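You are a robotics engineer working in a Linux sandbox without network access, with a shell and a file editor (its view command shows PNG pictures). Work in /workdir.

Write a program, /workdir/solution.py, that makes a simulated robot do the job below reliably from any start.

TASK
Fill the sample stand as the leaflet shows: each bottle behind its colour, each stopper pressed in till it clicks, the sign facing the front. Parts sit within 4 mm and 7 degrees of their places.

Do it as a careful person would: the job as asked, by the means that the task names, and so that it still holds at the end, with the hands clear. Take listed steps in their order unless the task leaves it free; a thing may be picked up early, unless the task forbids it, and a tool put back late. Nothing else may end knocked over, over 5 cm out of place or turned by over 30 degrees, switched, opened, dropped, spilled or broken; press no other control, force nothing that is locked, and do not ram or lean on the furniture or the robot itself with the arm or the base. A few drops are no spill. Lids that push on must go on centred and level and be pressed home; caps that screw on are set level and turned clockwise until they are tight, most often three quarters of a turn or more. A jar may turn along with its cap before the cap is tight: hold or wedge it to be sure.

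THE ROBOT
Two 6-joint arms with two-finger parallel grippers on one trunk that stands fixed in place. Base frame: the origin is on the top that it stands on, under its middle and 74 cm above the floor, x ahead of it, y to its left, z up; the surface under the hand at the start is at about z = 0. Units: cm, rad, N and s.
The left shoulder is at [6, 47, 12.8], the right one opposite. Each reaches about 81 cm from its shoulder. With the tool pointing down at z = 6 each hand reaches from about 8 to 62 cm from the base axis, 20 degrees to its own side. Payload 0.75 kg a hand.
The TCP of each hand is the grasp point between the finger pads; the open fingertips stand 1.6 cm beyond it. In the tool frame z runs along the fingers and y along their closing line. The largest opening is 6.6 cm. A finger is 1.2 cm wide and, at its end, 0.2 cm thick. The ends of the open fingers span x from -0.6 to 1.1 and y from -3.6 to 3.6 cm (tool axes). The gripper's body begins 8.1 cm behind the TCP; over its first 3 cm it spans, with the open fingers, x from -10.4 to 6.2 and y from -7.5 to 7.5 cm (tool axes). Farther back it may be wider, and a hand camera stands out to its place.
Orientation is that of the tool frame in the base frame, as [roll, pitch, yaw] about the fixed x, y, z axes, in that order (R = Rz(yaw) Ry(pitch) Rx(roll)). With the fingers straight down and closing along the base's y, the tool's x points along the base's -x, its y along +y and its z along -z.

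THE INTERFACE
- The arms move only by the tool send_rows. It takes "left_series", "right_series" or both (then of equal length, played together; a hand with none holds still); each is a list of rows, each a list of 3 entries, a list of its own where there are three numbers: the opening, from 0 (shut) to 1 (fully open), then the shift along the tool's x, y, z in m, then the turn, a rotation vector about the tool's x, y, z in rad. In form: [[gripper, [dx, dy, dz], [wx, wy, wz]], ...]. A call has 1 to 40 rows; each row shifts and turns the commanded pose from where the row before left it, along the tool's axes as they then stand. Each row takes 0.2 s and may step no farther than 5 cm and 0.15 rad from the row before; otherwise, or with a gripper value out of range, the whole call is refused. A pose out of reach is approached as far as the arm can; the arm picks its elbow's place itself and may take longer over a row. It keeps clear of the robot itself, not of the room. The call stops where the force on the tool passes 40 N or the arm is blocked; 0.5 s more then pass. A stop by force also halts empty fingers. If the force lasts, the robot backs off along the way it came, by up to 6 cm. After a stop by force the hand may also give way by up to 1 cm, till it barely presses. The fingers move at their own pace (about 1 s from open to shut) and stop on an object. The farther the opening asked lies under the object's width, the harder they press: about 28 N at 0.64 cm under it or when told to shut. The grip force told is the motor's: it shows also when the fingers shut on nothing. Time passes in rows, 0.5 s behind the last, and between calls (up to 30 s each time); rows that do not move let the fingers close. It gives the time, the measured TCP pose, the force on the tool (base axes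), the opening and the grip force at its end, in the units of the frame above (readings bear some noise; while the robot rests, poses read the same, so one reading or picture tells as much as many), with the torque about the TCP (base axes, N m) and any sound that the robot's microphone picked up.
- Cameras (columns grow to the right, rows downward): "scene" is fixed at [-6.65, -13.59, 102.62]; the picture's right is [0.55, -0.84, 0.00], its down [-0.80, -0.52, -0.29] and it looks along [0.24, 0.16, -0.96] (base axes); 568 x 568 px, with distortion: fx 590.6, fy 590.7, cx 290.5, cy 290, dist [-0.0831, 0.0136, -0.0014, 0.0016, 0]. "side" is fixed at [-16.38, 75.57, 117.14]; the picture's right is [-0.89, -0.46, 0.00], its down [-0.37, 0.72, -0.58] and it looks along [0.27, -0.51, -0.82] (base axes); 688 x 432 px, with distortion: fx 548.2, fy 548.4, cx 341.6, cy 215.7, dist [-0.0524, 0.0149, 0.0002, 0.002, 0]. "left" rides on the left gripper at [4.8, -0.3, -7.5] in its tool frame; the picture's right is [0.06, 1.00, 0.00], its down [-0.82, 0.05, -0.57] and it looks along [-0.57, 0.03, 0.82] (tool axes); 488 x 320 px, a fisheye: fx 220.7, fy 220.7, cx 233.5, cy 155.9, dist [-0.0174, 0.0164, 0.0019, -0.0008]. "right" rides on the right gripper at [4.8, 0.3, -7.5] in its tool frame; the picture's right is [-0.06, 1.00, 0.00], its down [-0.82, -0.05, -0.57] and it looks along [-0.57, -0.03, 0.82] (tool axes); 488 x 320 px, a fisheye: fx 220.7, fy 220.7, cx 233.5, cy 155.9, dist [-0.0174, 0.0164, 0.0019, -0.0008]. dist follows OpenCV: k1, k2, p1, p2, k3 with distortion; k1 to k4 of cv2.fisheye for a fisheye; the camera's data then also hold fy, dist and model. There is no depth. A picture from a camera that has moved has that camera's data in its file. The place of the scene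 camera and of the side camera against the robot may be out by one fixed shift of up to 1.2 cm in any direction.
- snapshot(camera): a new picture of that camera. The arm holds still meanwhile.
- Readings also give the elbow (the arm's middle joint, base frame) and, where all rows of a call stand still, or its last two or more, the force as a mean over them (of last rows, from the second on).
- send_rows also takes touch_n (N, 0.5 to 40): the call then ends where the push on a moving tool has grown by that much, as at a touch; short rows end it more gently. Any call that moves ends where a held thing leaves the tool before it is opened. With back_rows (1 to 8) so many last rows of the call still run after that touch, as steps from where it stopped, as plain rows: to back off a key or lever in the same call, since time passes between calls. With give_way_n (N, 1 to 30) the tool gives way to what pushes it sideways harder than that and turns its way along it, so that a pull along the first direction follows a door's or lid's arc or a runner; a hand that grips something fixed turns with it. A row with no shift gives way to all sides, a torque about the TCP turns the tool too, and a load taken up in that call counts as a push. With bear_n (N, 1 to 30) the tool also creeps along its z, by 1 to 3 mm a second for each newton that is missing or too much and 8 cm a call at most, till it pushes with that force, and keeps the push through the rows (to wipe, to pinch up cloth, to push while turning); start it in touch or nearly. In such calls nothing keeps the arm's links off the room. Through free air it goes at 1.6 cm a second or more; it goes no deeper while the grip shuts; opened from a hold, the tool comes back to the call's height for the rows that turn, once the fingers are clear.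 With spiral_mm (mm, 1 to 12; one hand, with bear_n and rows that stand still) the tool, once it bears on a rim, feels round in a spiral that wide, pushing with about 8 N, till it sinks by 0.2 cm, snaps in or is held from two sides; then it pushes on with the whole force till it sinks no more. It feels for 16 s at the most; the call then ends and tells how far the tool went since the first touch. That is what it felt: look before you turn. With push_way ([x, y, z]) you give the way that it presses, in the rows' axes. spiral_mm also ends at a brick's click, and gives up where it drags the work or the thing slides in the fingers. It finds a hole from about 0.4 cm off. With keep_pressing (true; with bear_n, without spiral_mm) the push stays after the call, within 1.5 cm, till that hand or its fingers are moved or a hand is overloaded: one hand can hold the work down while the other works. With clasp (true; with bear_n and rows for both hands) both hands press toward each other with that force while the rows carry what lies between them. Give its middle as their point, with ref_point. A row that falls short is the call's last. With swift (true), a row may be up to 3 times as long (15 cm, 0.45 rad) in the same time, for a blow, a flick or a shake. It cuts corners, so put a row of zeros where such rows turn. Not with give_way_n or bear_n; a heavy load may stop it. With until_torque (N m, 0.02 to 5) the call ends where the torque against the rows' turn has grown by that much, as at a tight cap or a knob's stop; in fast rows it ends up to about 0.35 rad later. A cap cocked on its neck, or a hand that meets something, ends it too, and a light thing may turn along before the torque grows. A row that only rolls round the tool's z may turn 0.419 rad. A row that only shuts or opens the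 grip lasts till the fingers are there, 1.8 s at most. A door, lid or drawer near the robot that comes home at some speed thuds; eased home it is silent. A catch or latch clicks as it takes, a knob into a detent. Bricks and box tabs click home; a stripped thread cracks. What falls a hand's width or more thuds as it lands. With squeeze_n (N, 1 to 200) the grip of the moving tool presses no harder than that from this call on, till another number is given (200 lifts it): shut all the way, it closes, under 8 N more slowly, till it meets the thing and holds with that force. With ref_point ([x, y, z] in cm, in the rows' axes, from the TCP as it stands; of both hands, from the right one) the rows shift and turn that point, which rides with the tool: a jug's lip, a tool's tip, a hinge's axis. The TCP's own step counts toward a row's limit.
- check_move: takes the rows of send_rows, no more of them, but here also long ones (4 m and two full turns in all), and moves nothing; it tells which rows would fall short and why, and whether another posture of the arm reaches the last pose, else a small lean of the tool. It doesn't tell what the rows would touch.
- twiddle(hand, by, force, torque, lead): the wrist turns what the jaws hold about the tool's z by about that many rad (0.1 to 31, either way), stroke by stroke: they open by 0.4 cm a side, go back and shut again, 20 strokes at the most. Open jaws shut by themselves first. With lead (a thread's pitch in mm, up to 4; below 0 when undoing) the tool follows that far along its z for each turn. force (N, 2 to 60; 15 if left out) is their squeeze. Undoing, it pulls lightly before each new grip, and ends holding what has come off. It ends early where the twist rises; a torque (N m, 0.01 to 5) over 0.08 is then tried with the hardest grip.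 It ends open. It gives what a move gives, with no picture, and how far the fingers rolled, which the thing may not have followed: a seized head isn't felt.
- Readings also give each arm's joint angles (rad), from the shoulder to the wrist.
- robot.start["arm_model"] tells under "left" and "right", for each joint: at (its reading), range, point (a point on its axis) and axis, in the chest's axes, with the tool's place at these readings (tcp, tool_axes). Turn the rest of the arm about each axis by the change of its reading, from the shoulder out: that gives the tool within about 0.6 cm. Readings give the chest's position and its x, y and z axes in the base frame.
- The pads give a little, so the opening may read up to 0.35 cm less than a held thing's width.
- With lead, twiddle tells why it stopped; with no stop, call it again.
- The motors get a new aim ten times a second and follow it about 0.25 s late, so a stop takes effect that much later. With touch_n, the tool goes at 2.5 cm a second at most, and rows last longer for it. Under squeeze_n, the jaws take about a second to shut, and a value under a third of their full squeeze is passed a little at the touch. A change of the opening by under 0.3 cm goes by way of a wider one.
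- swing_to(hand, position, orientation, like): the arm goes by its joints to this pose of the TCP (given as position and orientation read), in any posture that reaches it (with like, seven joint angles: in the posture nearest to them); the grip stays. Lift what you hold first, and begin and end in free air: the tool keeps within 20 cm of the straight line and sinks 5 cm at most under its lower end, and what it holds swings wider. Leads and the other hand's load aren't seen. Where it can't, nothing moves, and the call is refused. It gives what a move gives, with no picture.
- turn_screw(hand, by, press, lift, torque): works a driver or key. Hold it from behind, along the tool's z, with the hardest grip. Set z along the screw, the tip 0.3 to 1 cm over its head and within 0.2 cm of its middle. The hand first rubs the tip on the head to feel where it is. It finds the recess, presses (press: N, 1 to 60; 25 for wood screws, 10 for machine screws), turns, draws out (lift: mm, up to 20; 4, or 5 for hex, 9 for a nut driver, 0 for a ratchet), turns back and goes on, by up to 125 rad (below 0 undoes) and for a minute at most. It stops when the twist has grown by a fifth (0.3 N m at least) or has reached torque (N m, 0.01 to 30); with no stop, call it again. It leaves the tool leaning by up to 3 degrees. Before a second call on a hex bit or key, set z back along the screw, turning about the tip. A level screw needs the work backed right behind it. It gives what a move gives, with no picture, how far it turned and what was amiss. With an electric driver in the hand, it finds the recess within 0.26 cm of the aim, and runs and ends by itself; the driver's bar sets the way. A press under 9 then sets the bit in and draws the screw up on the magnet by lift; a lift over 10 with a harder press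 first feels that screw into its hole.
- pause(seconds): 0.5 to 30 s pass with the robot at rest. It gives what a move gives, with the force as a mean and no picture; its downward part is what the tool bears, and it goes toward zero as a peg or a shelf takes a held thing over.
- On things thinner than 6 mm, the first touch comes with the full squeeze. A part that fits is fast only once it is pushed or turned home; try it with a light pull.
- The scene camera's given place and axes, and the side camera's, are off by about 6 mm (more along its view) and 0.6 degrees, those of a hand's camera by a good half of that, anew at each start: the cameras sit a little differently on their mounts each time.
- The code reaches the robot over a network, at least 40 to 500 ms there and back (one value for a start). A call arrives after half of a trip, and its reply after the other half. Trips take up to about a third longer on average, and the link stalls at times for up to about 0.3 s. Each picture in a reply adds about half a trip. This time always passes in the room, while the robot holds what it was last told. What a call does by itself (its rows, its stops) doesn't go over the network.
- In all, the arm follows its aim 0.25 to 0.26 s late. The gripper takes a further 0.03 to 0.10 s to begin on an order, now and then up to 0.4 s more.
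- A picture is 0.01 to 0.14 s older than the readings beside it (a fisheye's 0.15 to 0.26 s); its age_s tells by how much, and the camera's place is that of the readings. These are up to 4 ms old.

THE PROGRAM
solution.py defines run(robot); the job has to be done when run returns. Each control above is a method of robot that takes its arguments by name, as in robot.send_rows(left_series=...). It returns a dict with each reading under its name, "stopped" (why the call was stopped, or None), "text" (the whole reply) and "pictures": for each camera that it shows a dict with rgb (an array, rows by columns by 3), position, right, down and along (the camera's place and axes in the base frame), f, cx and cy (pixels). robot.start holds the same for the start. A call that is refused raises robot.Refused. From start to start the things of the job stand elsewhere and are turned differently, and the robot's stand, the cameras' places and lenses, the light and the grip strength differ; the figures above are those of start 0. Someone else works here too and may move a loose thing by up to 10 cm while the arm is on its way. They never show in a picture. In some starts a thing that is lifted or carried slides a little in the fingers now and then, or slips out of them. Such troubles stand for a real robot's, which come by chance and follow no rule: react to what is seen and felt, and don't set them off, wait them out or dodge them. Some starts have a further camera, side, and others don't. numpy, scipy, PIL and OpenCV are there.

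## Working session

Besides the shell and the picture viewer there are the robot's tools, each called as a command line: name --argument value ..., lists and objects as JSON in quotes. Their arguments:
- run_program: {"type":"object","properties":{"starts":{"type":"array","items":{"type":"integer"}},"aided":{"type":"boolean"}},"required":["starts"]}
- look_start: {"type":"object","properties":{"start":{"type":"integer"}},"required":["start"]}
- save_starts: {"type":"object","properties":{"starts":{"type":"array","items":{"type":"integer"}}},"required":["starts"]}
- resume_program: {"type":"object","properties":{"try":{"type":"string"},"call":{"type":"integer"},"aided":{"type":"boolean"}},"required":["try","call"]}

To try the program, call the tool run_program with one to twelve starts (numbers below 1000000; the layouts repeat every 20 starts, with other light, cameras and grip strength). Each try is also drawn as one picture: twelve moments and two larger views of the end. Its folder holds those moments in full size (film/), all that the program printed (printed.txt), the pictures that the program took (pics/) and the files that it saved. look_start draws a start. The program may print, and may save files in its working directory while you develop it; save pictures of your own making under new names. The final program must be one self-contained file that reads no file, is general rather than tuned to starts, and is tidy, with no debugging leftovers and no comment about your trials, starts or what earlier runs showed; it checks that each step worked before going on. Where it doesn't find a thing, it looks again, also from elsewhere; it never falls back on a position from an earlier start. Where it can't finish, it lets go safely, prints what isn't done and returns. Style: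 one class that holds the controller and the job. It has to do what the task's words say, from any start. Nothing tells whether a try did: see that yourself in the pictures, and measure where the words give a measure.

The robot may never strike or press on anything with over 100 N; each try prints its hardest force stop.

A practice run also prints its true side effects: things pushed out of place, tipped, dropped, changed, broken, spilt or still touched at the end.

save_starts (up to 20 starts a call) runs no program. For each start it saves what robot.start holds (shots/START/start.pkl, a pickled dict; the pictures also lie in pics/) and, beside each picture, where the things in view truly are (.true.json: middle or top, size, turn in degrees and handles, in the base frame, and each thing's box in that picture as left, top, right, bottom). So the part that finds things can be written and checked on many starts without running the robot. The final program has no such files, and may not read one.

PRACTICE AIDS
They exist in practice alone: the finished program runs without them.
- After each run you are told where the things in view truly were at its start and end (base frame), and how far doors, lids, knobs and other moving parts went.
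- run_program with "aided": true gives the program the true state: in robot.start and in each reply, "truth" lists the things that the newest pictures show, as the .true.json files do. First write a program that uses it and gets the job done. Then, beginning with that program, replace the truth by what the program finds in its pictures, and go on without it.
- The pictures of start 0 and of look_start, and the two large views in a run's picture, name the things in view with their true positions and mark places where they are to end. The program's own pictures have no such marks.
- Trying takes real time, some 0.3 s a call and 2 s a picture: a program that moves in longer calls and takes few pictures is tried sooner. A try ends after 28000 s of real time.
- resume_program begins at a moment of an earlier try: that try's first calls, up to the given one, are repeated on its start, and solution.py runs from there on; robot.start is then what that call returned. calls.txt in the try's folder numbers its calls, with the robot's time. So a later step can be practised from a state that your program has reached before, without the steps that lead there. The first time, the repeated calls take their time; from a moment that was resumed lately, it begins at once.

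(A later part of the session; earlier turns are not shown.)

```bash
cd /workdir && ls . src dev old/src1 runs && cat src/a_geom.py
```

```text
.:
dev
old
pics
runs
shots
solution.py
src
start0
v

dev:
base.py
c1.py
e1.py
e2.py
e3.py
e4.py
e5.py
e6.py
err.pkl
f1.py
f2.py
f3.py
f4.py
fing.pkl
fitdims.py
fits.pkl
k0.py
kin.py
lay.py
mont.py
rec.py
shotviews.py
st.py
t1.py
t10.py
t2.py
t3.py
t4.py
t5.py
t6.py
t7.py
t8.py
t9.py
vis.py
vw.py

old/src1:
a_geom.py
b_cam.py
c_models.py
d_ctl.py

runs:
002_start0
003_start1
003_start11
003_start14
003_start18
003_start3
003_start5
004_start3
005_start18
006_start2
007_start2
008_start11

src:
a_geom.py
b_cam.py
c_models.py
d_ctl.py
"""Fill the sample stand: six bottles, six stoppers and the sign, in the leaflet's order.

Lengths are in cm and angles in rad; poses are 4 x 4 matrices in the base frame.
The arms read some degrees off, so one Kalman filter learns their joint offsets and
the camera mounts together with the poses of all things, from edges in the pictures.
A part that no single hand can take all the way is passed on: bottles and stoppers
by way of a free spot on the table, the sign from hand to hand.
"""
import cv2
import numpy as np
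from scipy.spatial.transform import Rotation

HANDS = ('left', 'right')
OTHER = {'left': 'right', 'right': 'left'}
SIDE = {'left': 1, 'right': -1}
X, Y, Z = np.eye(3)
inv = np.linalg.inv
norm = np.linalg.norm


# ------------------------------------------------------------------ poses

def turn(vector):
    return cv2.Rodrigues(np.asarray(vector, float))[0]


def frame(place=(0, 0, 0), axes=np.eye(3)):
    pose = np.eye(4)
    pose[:3, :3], pose[:3, 3] = axes, place
    return pose


def twist(x):
    return frame(x[:3], turn(x[3:]))


def untwist(pose):
    return np.r_[pose[:3, 3], Rotation.from_matrix(pose[:3, :3]).as_rotvec()]


def adjoint(pose):
    axes = pose[:3, :3]
    return np.block([[axes, np.cross(pose[:3, 3], axes.T).T], [np.zeros((3, 3)), axes]])


def flat(x, y, yaw=0.0, z=0.0):
    return frame((x, y, z), turn(yaw * Z))


def raised(pose, height):
    return frame(height * Z) @ pose


def apply(pose, points):
    """Points moved by one pose, or by each of a stack of poses."""
    shift = pose[:, None, :3, 3] if pose.ndim == 3 else pose[:3, 3]
    return np.asarray(points) @ np.swapaxes(pose[..., :3, :3], -1, -2) + shift


def unit(vectors):
    return vectors / (norm(vectors, axis=-1, keepdims=True) + 1e-12)


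def wrap(angle):
    return (angle + np.pi) % (2 * np.pi) - np.pi


def heading(vector):
    return np.arctan2(vector[1], vector[0])


def yaw_of(pose):
    return np.arctan2(-pose[0, 1], pose[1, 1])


def tilt_of(pose):
    return np.arccos(np.clip(pose[2, 2], -1, 1))


def circle(count):
    return np.arange(count) * 2 * np.pi / count


def ring(count):
    return np.c_[np.cos(circle(count)), np.sin(circle(count)), np.zeros(count)]


def grid(*axes):
    return np.stack(np.meshgrid(*axes, indexing='ij'), -1).reshape(-1, len(axes)).astype(float)


def line(start, end, step=2.0, angle=0.12):
    shift = end[:3, 3] - start[:3, 3]
    change = untwist(inv(start) @ end)[3:]
    count = int(max(norm(shift) / step, norm(change) / angle)) + 1
    return [frame(start[:3, 3] + share * shift, start[:3, :3] @ turn(share * change))
            for share in np.arange(1, count + 1) / count]


# ------------------------------------------------------------------ solids

def block(half, low, high, pose=np.eye(4), radius=0.0):
    """An upright box whose upright edges are rounded by the radius."""
    return pose @ frame((low + high) / 2 * Z), np.array([*half, (high - low) / 2]), radius


def post(radius, low, high, pose=np.eye(4)):
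    return block((radius, radius), low, high, pose, radius)


def rod(start, end, radius):
    along = unit(end - start)
    across = unit(np.cross(along, (0.01, 0.02, 1)))
    return post(radius, -2, norm(end - start) + 2, frame(start, np.c_[across, np.cross(along, across), along]))


def moved(pose, solids):
    return [(pose @ place, half, radius) for place, half, radius in solids]


def skin(solids):
    """Points over the surface of the solids."""
    parts = []
    for pose, half, radius in solids:
        if radius:
            points = np.vstack([radius * ring(10) + z * Z for z in np.linspace(-half[2], half[2], 4)])
        else:
            points = grid(*[np.linspace(-size, size, int(size) + 2) for size in half])
        parts.append(apply(pose, points))
    return np.vstack(parts)


def distance(points, solids, limit=6.0):
    """Signed distance of each point from the nearest solid, up to the limit."""
    nearest = np.full(points.shape[:-1], limit)
    low, high = points.reshape(-1, 3).min(0), points.reshape(-1, 3).max(0)
    for pose, half, radius in solids:
        extent = abs(pose[:3, :3]) @ half + limit
        if np.any(pose[:3, 3] + extent < low) or np.any(pose[:3, 3] - extent > high):
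            continue
        x, y, z = np.moveaxis(abs((points - pose[:3, 3]) @ pose[:3, :3]) - half + (radius, radius, 0), -1, 0)
        side = np.hypot(np.maximum(x, 0), np.maximum(y, 0)) + np.minimum(np.maximum(x, y), 0) - radius
        outside = np.hypot(np.maximum(side, 0), np.maximum(z, 0))
        nearest = np.minimum(nearest, outside + np.minimum(np.maximum(side, z), 0))
    return nearest


def blocked(eye, points, solids):
    """Which of the points a solid hides from the eye."""
    hidden = np.zeros(len(points), bool)
    end = 1 - 0.25 / norm(points - eye, axis=1)
    for pose, half, radius in solids:
        if radius:
            pose = pose @ flat(0, 0, heading((eye - pose[:3, 3]) @ pose[:3, :3]))
        start, way = (eye - pose[:3, 3]) @ pose[:3, :3], (points - eye) @ pose[:3, :3] + 1e-9
        size = half + (0.1, 0.1, 0)
        a, b = (-size - start) / way, (size - start) / way
        enter, leave = np.minimum(a, b).max(1), np.maximum(a, b).min(1)
        hidden |= (enter < leave) & (enter > 0) & (enter < end)
    return hidden


# ------------------------------------------------------------------ arm and hand

UPPER_ARM, FOREARM, HAND_LENGTH = np.array([5.955, 0, 30.0]), 30.0, 19.97
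JOINT_MIN = np.array([-2.6, -1.7, 0.42, -2.9, 0.15, -2.95])
JOINT_MAX = np.array([2.6, 1.19, 3.05, 2.9, 2.15, 2.95])
FULL_OPENING = 6.6
PAD = np.array([0.27, 0, 1.0])      # where the fingers press, in the tool frame
ARM_BASE = [post(11.5, 0, 1.5), post(7.0, 1.5, 8), post(6.0, 8, 17), block((7, 5), 0, 6, frame(-13 * X))]
TRUNK = post(5.5, 0, 90)
GRIPPER = [block((5.1, 7.5), -12.5, -8.1, frame(1.1 * X)), block((3.8, 3.0), -14.5, -8.1, frame(-7.7 * X)),
           block((1.5, 1.5), -9, -7, frame(4.8 * X))]
# Rows of z, least and greatest x, and how far a finger's faces lie outside the opening there.
FINGER = ((1.6, -0.2, 0.8, 0, 0.45), (0.6, -0.5, 1.1, 0.1, 0.8), (-0.5, -0.9, 1.3, 0.2, 1.2),
          (-1.6, -1.3, 1.5, 0.3, 1.7), (-2.8, -1.7, 1.9, 0.4, 2.9), (-4.3, -2.2, 2.1, 0.6, 4.0),
          (-6.2, -2.8, 2.3, 0.8, 4.2))


def tool(place, yaw, lean=0.0):
    """Fingers down, the camera looking toward yaw, the fingertips leaning that way."""
    return frame(place, turn(yaw * Z) @ turn(-lean * Y) @ np.diag([-1.0, 1, -1]))


def pinch(place, yaw, lean):
    """The tool's pose with its pads at the place."""
    return tool(place, yaw, lean) @ frame(-PAD)


def forward(hand, q):
    """Tool pose, elbow and wrist for six joint angles, measured from the shoulder."""
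    sign = -SIDE[hand]
    axes = turn(sign * q[0] * Z) @ turn(q[1] * Y)
    elbow = axes @ UPPER_ARM
    axes = axes @ turn(q[2] * Y)
    wrist = elbow + FOREARM * axes[:, 2]
    axes = axes @ turn(sign * q[3] * Z) @ turn(q[4] * Y) @ turn(sign * q[5] * Z)
    return frame(wrist + HAND_LENGTH * axes[:, 2], axes), elbow, wrist


def backward(hand, pose):
    """Elbow-up joint angles for a tool pose measured from the shoulder."""
    sign = -SIDE[hand]
    wrist = pose[:3, 3] - HAND_LENGTH * pose[:3, 2]
    upper, crank = norm(UPPER_ARM), np.arctan2(UPPER_ARM[0], UPPER_ARM[2])
    cosine = (wrist @ wrist - upper ** 2 - FOREARM ** 2) / (2 * upper * FOREARM)
    bend = np.arccos(np.clip(cosine, -1, 1))
    waist = heading(wrist)
    lift = (np.arctan2(norm(wrist[:2]), wrist[2]) - crank
            - np.arctan2(FOREARM * np.sin(bend), upper + FOREARM * np.cos(bend)))
    rest = (turn(waist * Z) @ turn((lift + bend + crank) * Y)).T @ pose[:3, :3]
    return np.array([sign * waist, lift, bend + crank, sign * heading(rest[:, 2]),
                     tilt_of(rest), sign * np.arctan2(rest[2, 1], -rest[2, 0])])


def hand_points(opening):
    """Points over the fingers and the gripper, in the tool frame, and the room that each needs."""
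    points = [skin(GRIPPER), grid([-3, 3], [-3, 3], [-15, -18, -21])]
    for z, low, high, inner, outer in FINGER:
        across = opening / 2 + np.linspace(inner, outer, 3)
        points.append(grid(np.linspace(low, high, 3), np.r_[across, -across], [z]))
    points = np.vstack(points)
    return points, np.interp(points[:, 2], (-8, 0.6, 1.6), (0.8, 0.25, 0.1))


def arc(start, end, pivot):
    """Poses from start to end that swing round the pivot and never turn the wrist through its stop."""
    def polar(pose):
        wrist = pose[:3, 3] - HAND_LENGTH * pose[:3, 2] - pivot
        return np.array([heading(wrist), norm(wrist[:2]), wrist[2], wrap(yaw_of(pose) - heading(wrist))])

    first, way = polar(start), polar(end) - polar(start)
    lean = [turn(-yaw_of(pose) * Z) @ pose[:3, :3] for pose in (start, end)]
    change = Rotation.from_matrix(lean[0].T @ lean[1]).as_rotvec()
    length = norm([way[0] * (first[1] + max(way[1], 0)), way[1], way[2]]) + HAND_LENGTH * norm(change)
    count = int(max(length / 3.0, (abs(way[0] + way[3]) + norm(change)) / 0.13)) + 1
    poses = []
    for share in np.arange(1, count + 1) / count:
        bearing, radius, z, yaw = first + share * way
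        axes = turn((bearing + yaw) * Z) @ lean[0] @ turn(share * change)
        wrist = pivot + (radius * np.cos(bearing), radius * np.sin(bearing), z)
        poses.append(frame(wrist + HAND_LENGTH * axes[:, 2], axes))
    return poses
```

```bash
cd /workdir && cat src/b_cam.py src/c_models.py
```

```text
# ------------------------------------------------------------------ pictures

# Colours as they look once the picture is balanced on the table top.
RGB = {name: np.array(colour, float) for name, colour in {
    'table': (75, 125, 112), 'wood': (165, 142, 82), 'dark': (40, 36, 28), 'paper': (166, 180, 159),
    'purple': (66, 42, 52), 'tray': (100, 97, 73), 'cork': (125, 96, 60),
    'red patch': (190, 78, 60), 'yellow patch': (217, 212, 60), 'orange patch': (215, 142, 50),
    'green patch': (74, 138, 81), 'brown patch': (118, 84, 58), 'black patch': (62, 69, 64),
    'red label': (125, 57, 46), 'yellow label': (132, 128, 28), 'orange label': (148, 90, 23),
    'green label': (51, 96, 53), 'brown label': (79, 57, 38), 'black label': (46, 53, 49),
    'red spice': (104, 107, 89), 'yellow spice': (148, 148, 95), 'orange spice': (170, 139, 87),
    'green spice': (134, 121, 91), 'brown spice': (122, 108, 91), 'black spice': (90, 97, 87)}.items()}


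def camera_pose(picture):
    axes = np.c_[picture['right'], picture['down'], picture['along']]
    return frame(picture['position'], Rotation.from_matrix(axes).as_matrix())


def project(view, points):
    """Pixels of points that are given in the camera's frame."""
    a, b, depth = np.moveaxis(points, -1, 0)
    k = view['dist']
    if view['model'] == 'fisheye':
        radius = np.hypot(a, b) + 1e-9
        angle = np.arctan2(radius, depth)
        t = np.minimum(angle, 1.5) ** 2
        scale = angle * (1 + t * (k[0] + t * (k[1] + t * (k[2] + t * k[3])))) / radius
        x, y = a * scale, b * scale
    else:
        a, b = a / np.maximum(depth, 1e-3), b / np.maximum(depth, 1e-3)
        t = np.minimum(a * a + b * b, 1.5)
        scale = 1 + t * (k[0] + t * (k[1] + t * k[4]))
        x = a * scale + 2 * k[2] * a * b + k[3] * (t + 2 * a * a)
        y = b * scale + k[2] * (t + 2 * b * b) + 2 * k[3] * a * b
    return np.stack([view['f'] * x + view['cx'], view['fy'] * y + view['cy']], -1)


def cells(view, poses, points):
    """Row and column indices of the points, placed by each pose; those outside fall on the border."""
    where = project(view, apply(inv(view['pose']) @ poses, points))
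    where = np.clip(where + 0.5, 0, np.subtract(view['free'].shape[::-1], 1)).astype(int)
    return where[..., 1], where[..., 0]


def sample(image, where):
    """Bilinear samples of an image at a rows x columns x 2 array of pixels."""
    where = where.astype(np.float32)
    return cv2.remap(image, where[..., 0], where[..., 1], cv2.INTER_LINEAR)


def table_gain(rgb):
    """The gain per channel that gives the table top its usual colour, or None."""
    rgb = cv2.blur(rgb, (5, 5))[::2, ::2].reshape(-1, 3).astype(float)
    red, green, blue = rgb.T
    teal = (green > 1.25 * red) & (blue > 1.12 * red) & (blue > 0.68 * green) & (green > 45)
    return RGB['table'] / np.median(rgb[teal], axis=0) if teal.mean() > 0.02 else None


def tint(rgb):
    """Two numbers for the hue and one, of little weight, for the brightness."""
    log = np.log(np.asarray(rgb, np.float32) + 12)
    return np.stack([log[..., 0] - log[..., 1] + 0.06, log[..., 2] - log[..., 1] + 0.1, 0.2 * log.mean(-1)], -1)


def likeness(view, colour):
    """From 0 to 1, how much each pixel looks like the named colour."""
    if colour not in view['likeness']:
        wanted = tint(RGB[colour])
        tolerance = 0.11 + 0.3 * norm(wanted[:2])
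        view['likeness'][colour] = np.exp(-np.sum((view['tint'] - wanted) ** 2, -1) / tolerance ** 2)
    return view['likeness'][colour]


def rate(view, marks, poses):
    """How well the picture shows coloured marks at each pose: near 1 if all match, below 0 if none.

    marks lists (points, colour, weight); a negative weight asks for any other colour."""
    total = np.zeros(len(poses))
    for points, colour, weight in marks:
        evidence = (likeness(view, colour) - 0.35) * (view['free'] > 0)
        total += weight * evidence[cells(view, poses, points)].mean(1)
    return total / sum(0.65 * weight if weight > 0 else -0.35 * weight for _, _, weight in marks)


def facing(poses, eye):
    """The poses, turned about their z until their x faces the eye."""
    x, y, _ = np.einsum('ni,nij->jn', eye - poses[:, :3, 3], poses[:, :3, :3])
    spin = np.tile(np.eye(4), (len(poses), 1, 1))
    spin[:, :3, :3] = Rotation.from_rotvec(np.outer(np.arctan2(y, x), Z)).as_matrix()
    return poses @ spin


def scatter(places, attitudes):
    """Every attitude (a pose) shifted to every place."""
    poses = np.repeat(np.array(attitudes)[None], len(places), 0)
    poses[:, :, :3, 3] += places[:, None]
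    return poses.reshape(-1, 4, 4)


def square(centre, reach, step):
    offsets = step * np.arange(-round(reach / step), round(reach / step) + 1)
    return grid(centre[0] + offsets, centre[1] + offsets, [0])


def edges(points, along, outward, step, purity=0.6, weight=1.0):
    """Rows of place, direction, outward direction, outward step of colour, purity and weight.

    The purity is how closely the step in the picture has to match."""
    points = np.asarray(points, float)
    parts = [np.broadcast_to(part, points.shape) for part in (points, along, outward, unit(np.array(step, float)))]
    return np.c_[np.hstack(parts), np.full(len(points), purity), np.full(len(points), weight)]


def seek_edges(view, seen, model, width):
    """For each edge point in sight, the matching colour step within width pixels, if any."""
    place = project(view, apply(seen, model[:, :3]))
    along = project(view, apply(seen, model[:, :3] + 0.01 * model[:, 3:6])) - place
    outward = project(view, apply(seen, model[:, :3] + 0.01 * model[:, 6:9])) - place
    normal = unit(np.c_[along[:, 1], -along[:, 0]])
    normal *= np.where(np.sum(normal * outward, 1) < 0, -1, 1)[:, None]
    steps = np.arange(-width - 1, width + 1.01, 0.5)
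    track = place[:, None] + steps[None, :, None] * normal[:, None]
    free = sample(view['free'], track) > 250
    profile = sample(view['image'], track)
    slope = profile[:, 2:] - profile[:, :-2]
    match = np.einsum('nsc,nc->ns', slope, model[:, 9:12])
    match = np.where(match > model[:, 12:13] * norm(slope, axis=2), match, 0.3 * match)
    peak = (match[:, 1:-1] >= match[:, 2:]) & (match[:, 1:-1] > match[:, :-2]) & free[:, :-4] & free[:, 4:]
    rank = peak * np.sqrt(np.maximum(match[:, 1:-1], 0)) * np.exp(-0.5 * (steps[2:-2] / width) ** 2)
    rows, k = np.arange(len(model)), rank.argmax(1)
    a, b, c = match[rows, k], match[rows, k + 1], match[rows, k + 2]
    offset = steps[k + 2] + 0.25 * (a - c) / np.minimum(a - 2 * b + c, -1e-6)
    visible = free[:, len(steps) // 2]
    return visible, visible & peak[rows, k] & (b > 2), place + offset[:, None] * normal, normal


def fit_edges(view, seen, spread, outline, widths, x):
    """Refine a thing's pose in the camera's frame, given with its covariance in its own frame.

    outline(eye) gives the edges that show from the eye; the search begins at the offset x.
    Returns the offset, its covariance, how many edge points fit and their share of those in sight."""
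    prior = inv(spread)
    for width in widths:
        pose = seen @ twist(x)
        model = outline(inv(pose)[:3, 3])
        if len(model) < 8:
            return x, spread, 0, 0.0
        visible, found, target, normal = seek_edges(view, pose, model, width)
        if found.sum() < 8:
            return x, spread, 0, 0.0
        points, target, normal = model[found, :3], target[found], normal[found]
        for _ in range(4):
            local = apply(seen @ twist(x), points)
            place = project(view, local)
            miss = np.sum((place - target) * normal, 1)
            slope = np.stack([np.sum((project(view, local + 1e-3 * d) - place) * normal, 1)
                              for d in seen[:3, :3].T], 1) * 1e3
            jacobian = np.c_[slope, np.cross(points @ turn(x[3:]).T, slope)]
            weight = model[found, 13] / (1 + (miss / (0.22 * width)) ** 2) / (0.25 * width ** 2)
            information = jacobian.T @ (jacobian * weight[:, None]) + prior
            x = x - np.linalg.solve(information, jacobian.T @ (weight * miss) + prior @ x)
    good = int(np.sum(abs(miss) < 0.5 * widths[-1]))
    return x, inv(information), good, good / visible.sum()


# ------------------------------------------------------------------ the things
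# Each thing's frame lies under its middle, z up; the front of the stand and the sign is toward -y.

BOTTLES = ('red', 'yellow', 'orange', 'green', 'brown', 'black')
STOPPERS = tuple(f'stopper {number}' for number in range(1, 7))
PARTS = BOTTLES + STOPPERS + ('sign',)
KIND = {**{name: name for name in ('stand', 'tray', 'leaflet', 'holder', 'sign')},
        **dict.fromkeys(BOTTLES, 'bottle'), **dict.fromkeys(STOPPERS, 'stopper')}
ROUND = ('bottle', 'stopper')

STAND_TOP, STAND_HALF = 4.0, (16.38, 5.12)
HOLES = np.c_[5.2 * (np.arange(6) - 2.5), np.full(6, -0.6), np.zeros(6)]
HOLE_FLOOR, HOLE_RADIUS, PATCH_Y, PATCH_HALF = 1.4, 1.91, -3.85, (2.0, 0.85)
SLOT_FLOOR, SLOT_Y, SLOT_HALF = 2.05, 3.61, (10.06, 0.435)
SIGN_HALF = np.array([10.0, 0.4, 7.25])
TRAY_SEATS = grid([-5.5, 0, 5.5], [-2.8, 2.8], [0.7])
STOPPER_SEAT = 7.1                  # above the foot of its bottle
LEAFLET_FACE = frame(-9.65 * Y, turn(-0.468 * X))
SOLIDS = {
    'stand': [block((16.5, 5.2), 0, STAND_TOP)],
    'tray': [block((8.3, 5.5), 0, 1.8)],
    'holder': [block((11.6, 2.0), 0, 2.4)],
    'leaflet': [block((21.5, 3), 0, 30, LEAFLET_FACE @ frame(2.5 * Y))],
    'sign': [block(SIGN_HALF[:2], 0, 2 * SIGN_HALF[2])],
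    'bottle': [post(1.7, 0, 6.7), post(1.25, 6.7, 8.2)],
    'stopper': [post(0.9, 0, 1.1), post(1.35, 1.1, 2.6)]}
CORE = {'stand': (0, 2.2, STAND_TOP), 'tray': (0, 0, 1.8), 'leaflet': (0, -4, 11), 'sign': (0, 0, 14),
        'bottle': (0, 0, 5.5), 'stopper': (0, 0, 2.3)}
FINGER_LINES = np.array([[(0.628, 0, 1.481), (-0.112, 0, 1.488)],
                         [(-0.112, 0, 1.488), (-2.704, 0.726, -5.7)],
                         [(0.858, 0.121, 1.6), (1.697, 1.973, -2.6)]])
GLASS = np.array([0.3, 0.5, 0.8])   # the step of colour into glass
FROM_CORK, FROM_PURPLE = (-0.6, 0.8, 0), (-0.35, 0.9, 0.05)


def rectangle(x, y, z, half, spacing):
    """Points round a level rectangle, with their directions and outward directions."""
    points, outward = [], []
    for axis, other in ((0, 1), (1, 0)):
        count = int(2 * half[other] / spacing) + 1
        for side in (-1, 1):
            for share in (np.arange(count) + 0.5) / count * 2 - 1:
                out = side * np.eye(3)[axis]
                points.append((x, y, z) + half[axis] * out + share * (half[other] - 0.15) * np.eye(3)[other])
                outward.append(out)
    return np.array(points), np.cross(Z, outward), np.array(outward)


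def hoop(radius, z, count=32):
    """Points round a level circle, with their directions and outward directions."""
    return radius * ring(count) + z * Z, np.cross(Z, ring(count)), ring(count)


def band(radius, angles, heights):
    return np.array([(radius * np.cos(angle), radius * np.sin(angle), z) for angle in angles for z in heights])


def toward(model, eye):
    """For each edge point, the cosine between its outward direction and the way to the eye."""
    return np.sum(unit(eye - model[:, :3]) * model[:, 6:9], 1)


def belt(eye, radius, z, outward, step, **options):
    """The part in sight of an edge round a cylinder."""
    model = edges(*hoop(radius, z), step, **options)
    model = model[toward(model, eye) > 0.08]
    model[:, 6:9] = outward
    return model


def flanks(eye, radius, low, high, step, **options):
    """The two straight outlines of a cylinder."""
    spread = np.arccos(min(radius / (norm(eye[:2]) + 1e-9), 1))
    parts = []
    for angle in (heading(eye) - spread, heading(eye) + spread):
        points = band(radius, [angle], np.arange(low, high, 0.35))
        parts.append(edges(points, Z, band(1, [angle], [0]), step, **options))
    return np.vstack(parts)[:None if spread > 0.7 else 0]


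STAND_PRINT = np.vstack(
    [edges(hole + hoop(HOLE_RADIUS, STAND_TOP, 20)[0], *hoop(1, 0, 20)[1:], RGB['wood'] - RGB['dark'], weight=0.3)
     for hole in HOLES]
    + [edges(*rectangle(hole[0], PATCH_Y, STAND_TOP, PATCH_HALF, 0.5), RGB['wood'] - RGB[colour + ' patch'])
       for hole, colour in zip(HOLES, BOTTLES)]
    + [edges(*rectangle(0, SLOT_Y, STAND_TOP, SLOT_HALF, 0.7), RGB['wood'] - RGB['dark'])])
STAND_RIM = edges(*rectangle(0, 0, STAND_TOP, STAND_HALF, 0.8), RGB['table'] - RGB['wood'], weight=0.6)


def stand_outline(eye):
    return np.vstack([STAND_PRINT, STAND_RIM[toward(STAND_RIM, eye) < 0]])


def bottle_outline(eye, colour):
    label, spice = RGB[colour + ' label'], RGB[colour + ' spice']
    parts = [belt(eye, 1.7, 2.8, -Z, spice - label), belt(eye, 1.7, 5.68, Z, spice - label),
             flanks(eye, 1.7, 3.0, 5.6, RGB['table'] - label, purity=0.2),
             belt(eye, 1.65, 0.1, -Z, RGB['table'] - spice, purity=0.2, weight=0.3)]
    if unit(eye - 8.2 * Z)[2] > 0.5:
        throat = edges(*hoop(0.995, 6.97), GLASS)
        parts += [edges(*hoop(1.245, 8.2), -GLASS), edges(*hoop(0.995, 8.2), GLASS),
                  throat[(toward(throat, eye) < -0.15) & (unit(eye - 8.2 * Z)[2] > 0.65)]]
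    else:
        parts.append(flanks(eye, 1.245, 7.1, 8.1, -GLASS))
    return np.vstack(parts)


def stopper_outline(eye):
    parts = [flanks(eye, 1.35, 1.25, 2.5, FROM_CORK, purity=0)]
    for radius, z, side in ((1.32, 2.57, 1), (1.35, 1.1, -1)):
        rim = edges(*hoop(radius, z), FROM_CORK, purity=0)
        parts.append(rim[toward(rim, eye) * side * (eye[2] - z) < 0])
    return np.vstack(parts)


def sign_outline(eye):
    """The edges of the board that have the background beside them."""
    middle = SIGN_HALF[2] * Z
    parts = []
    for axis in range(3):
        a, b = (axis + 1) % 3, (axis + 2) % 3
        for side_a, side_b in grid([-1, 1], [-1, 1]):
            shown = [side * (eye - middle)[k] > SIGN_HALF[k] for k, side in ((a, side_a), (b, side_b))]
            if shown[0] != shown[1]:
                out_a, out_b = side_a * np.eye(3)[a], side_b * np.eye(3)[b]
                along = np.linspace(-1, 1, int(4 * SIGN_HALF[axis]) + 3) * (SIGN_HALF[axis] - 0.2)
                points = middle + SIGN_HALF * (out_a + out_b) + np.outer(along, np.eye(3)[axis])
                parts.append(edges(points, np.eye(3)[axis], out_b if shown[0] else out_a, FROM_PURPLE, purity=0))
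    return np.vstack(parts)


def finger_lines(opening, side):
    return (FINGER_LINES + opening / 2 * Y) * (1, side, 1)


def finger_outline(opening):
    parts = []
    for side in (-1, 1):
        shares = (np.linspace(0.2, 0.8, 6), np.linspace(0.05, 0.9, 22), np.linspace(0.06, 0.8, 18))
        for (a, b), share, outward in zip(finger_lines(opening, side), shares, (-side * Y, -side * Y, X)):
            parts.append(edges(a + share[:, None] * (b - a), b - a, outward, (1, 1.2, 1)))
    return np.vstack(parts)


OUTLINES = {'stand': stand_outline, 'sign': sign_outline, **dict.fromkeys(STOPPERS, stopper_outline),
            **{colour: lambda eye, colour=colour: bottle_outline(eye, colour) for colour in BOTTLES}}

# Coloured marks by which things are searched for; the x of a round thing faces the camera.
MARKS = {
    'stand': [(grid(hole[0] + np.array([-1.2, 0, 1.2]), PATCH_Y + np.array([-0.3, 0.3]), [STAND_TOP]),
               colour + ' patch', 0.5) for hole, colour in zip(HOLES, BOTTLES)]
    + [(np.vstack([grid(np.linspace(-15.6, 15.6, 13), [2.2], [STAND_TOP]),
                   grid(np.linspace(-15.6, 15.6, 7), [-2.2, -0.6], [STAND_TOP]),
                   grid([-15, -12.5, 12.5, 15], [4.2], [STAND_TOP])]), 'wood', 3),
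       (np.vstack([HOLES + STAND_TOP * Z, grid(np.linspace(-9, 9, 7), [SLOT_Y], [STAND_TOP])]), 'wood', -0.6),
       (rectangle(0, 0, 2.0, (19, 7.7), 4)[0], 'wood', -1.2)],
    'tray': [(np.vstack([grid([-7.6, -2.75, 2.75, 7.6], [-4.8, -1.5, 1.5, 4.8], [1.8]),
                         grid([-5.5, 0, 5.5], [0], [1.8])]), 'tray', 2),
             (TRAY_SEATS + 2.5 * Z, 'cork', 0.7),
             (rectangle(0, 0, 0.9, (9.6, 6.8), 3)[0], 'table', 1.5)],
    'leaflet': [(apply(LEAFLET_FACE, grid(np.linspace(-20, 20, 9), [0], [1, 5, 12, 20, 28])), 'paper', 2),
                (apply(LEAFLET_FACE, grid([-22, 22], [0], [2, 6, 10])), 'paper', -1),
                (grid(np.linspace(-20, 20, 9), [-10.6], [0]), 'table', 1)],
    'sign': [(grid(np.linspace(-9.4, 9.4, 7), [0], [3.5, 6, 8.3, 14.3]), 'purple', 3),
             (np.vstack([grid([-10.7, 10.7], [0], [4, 8, 12, 14]),
                         grid(np.linspace(-9, 9, 5), [-1.4, 1.4], [2.4])]), 'purple', -1.5),
             (grid(np.linspace(-11, 11, 6), [-1.4, 1.4], [2.4]), 'table', -1)],
    **dict.fromkeys(STOPPERS, [(np.vstack([hoop(1.0, 2.6, 8)[0], hoop(0.4, 2.6, 4)[0]]), 'cork', 2),
                               (band(1.9, np.linspace(1.2, 5.08, 8), [2.6]), 'cork', -1.5),
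                               (band(2.0, np.linspace(-0.8, 0.8, 3), [1.1]), 'cork', -0.5)]),
    **{colour: [(band(1.7, np.linspace(-0.9, 0.9, 5), [3.4, 5.0]), colour + ' label', 2),
                (np.vstack([band(1.5, np.linspace(-1.2, 1.2, 5), [6.3]), band(1.7, [-0.5, 0.5], [1.6])]),
                 colour + ' spice', 2),
                (band(2.4, [-1.5, 1.5], [1.5, 4, 6.5]), 'table', 0.8)] for colour in BOTTLES}}
PRINT_MARKS = [(grid(np.linspace(-8, 8, 9), [0], [9.8, 11.2, 12.8]), 'purple', -1)]
```

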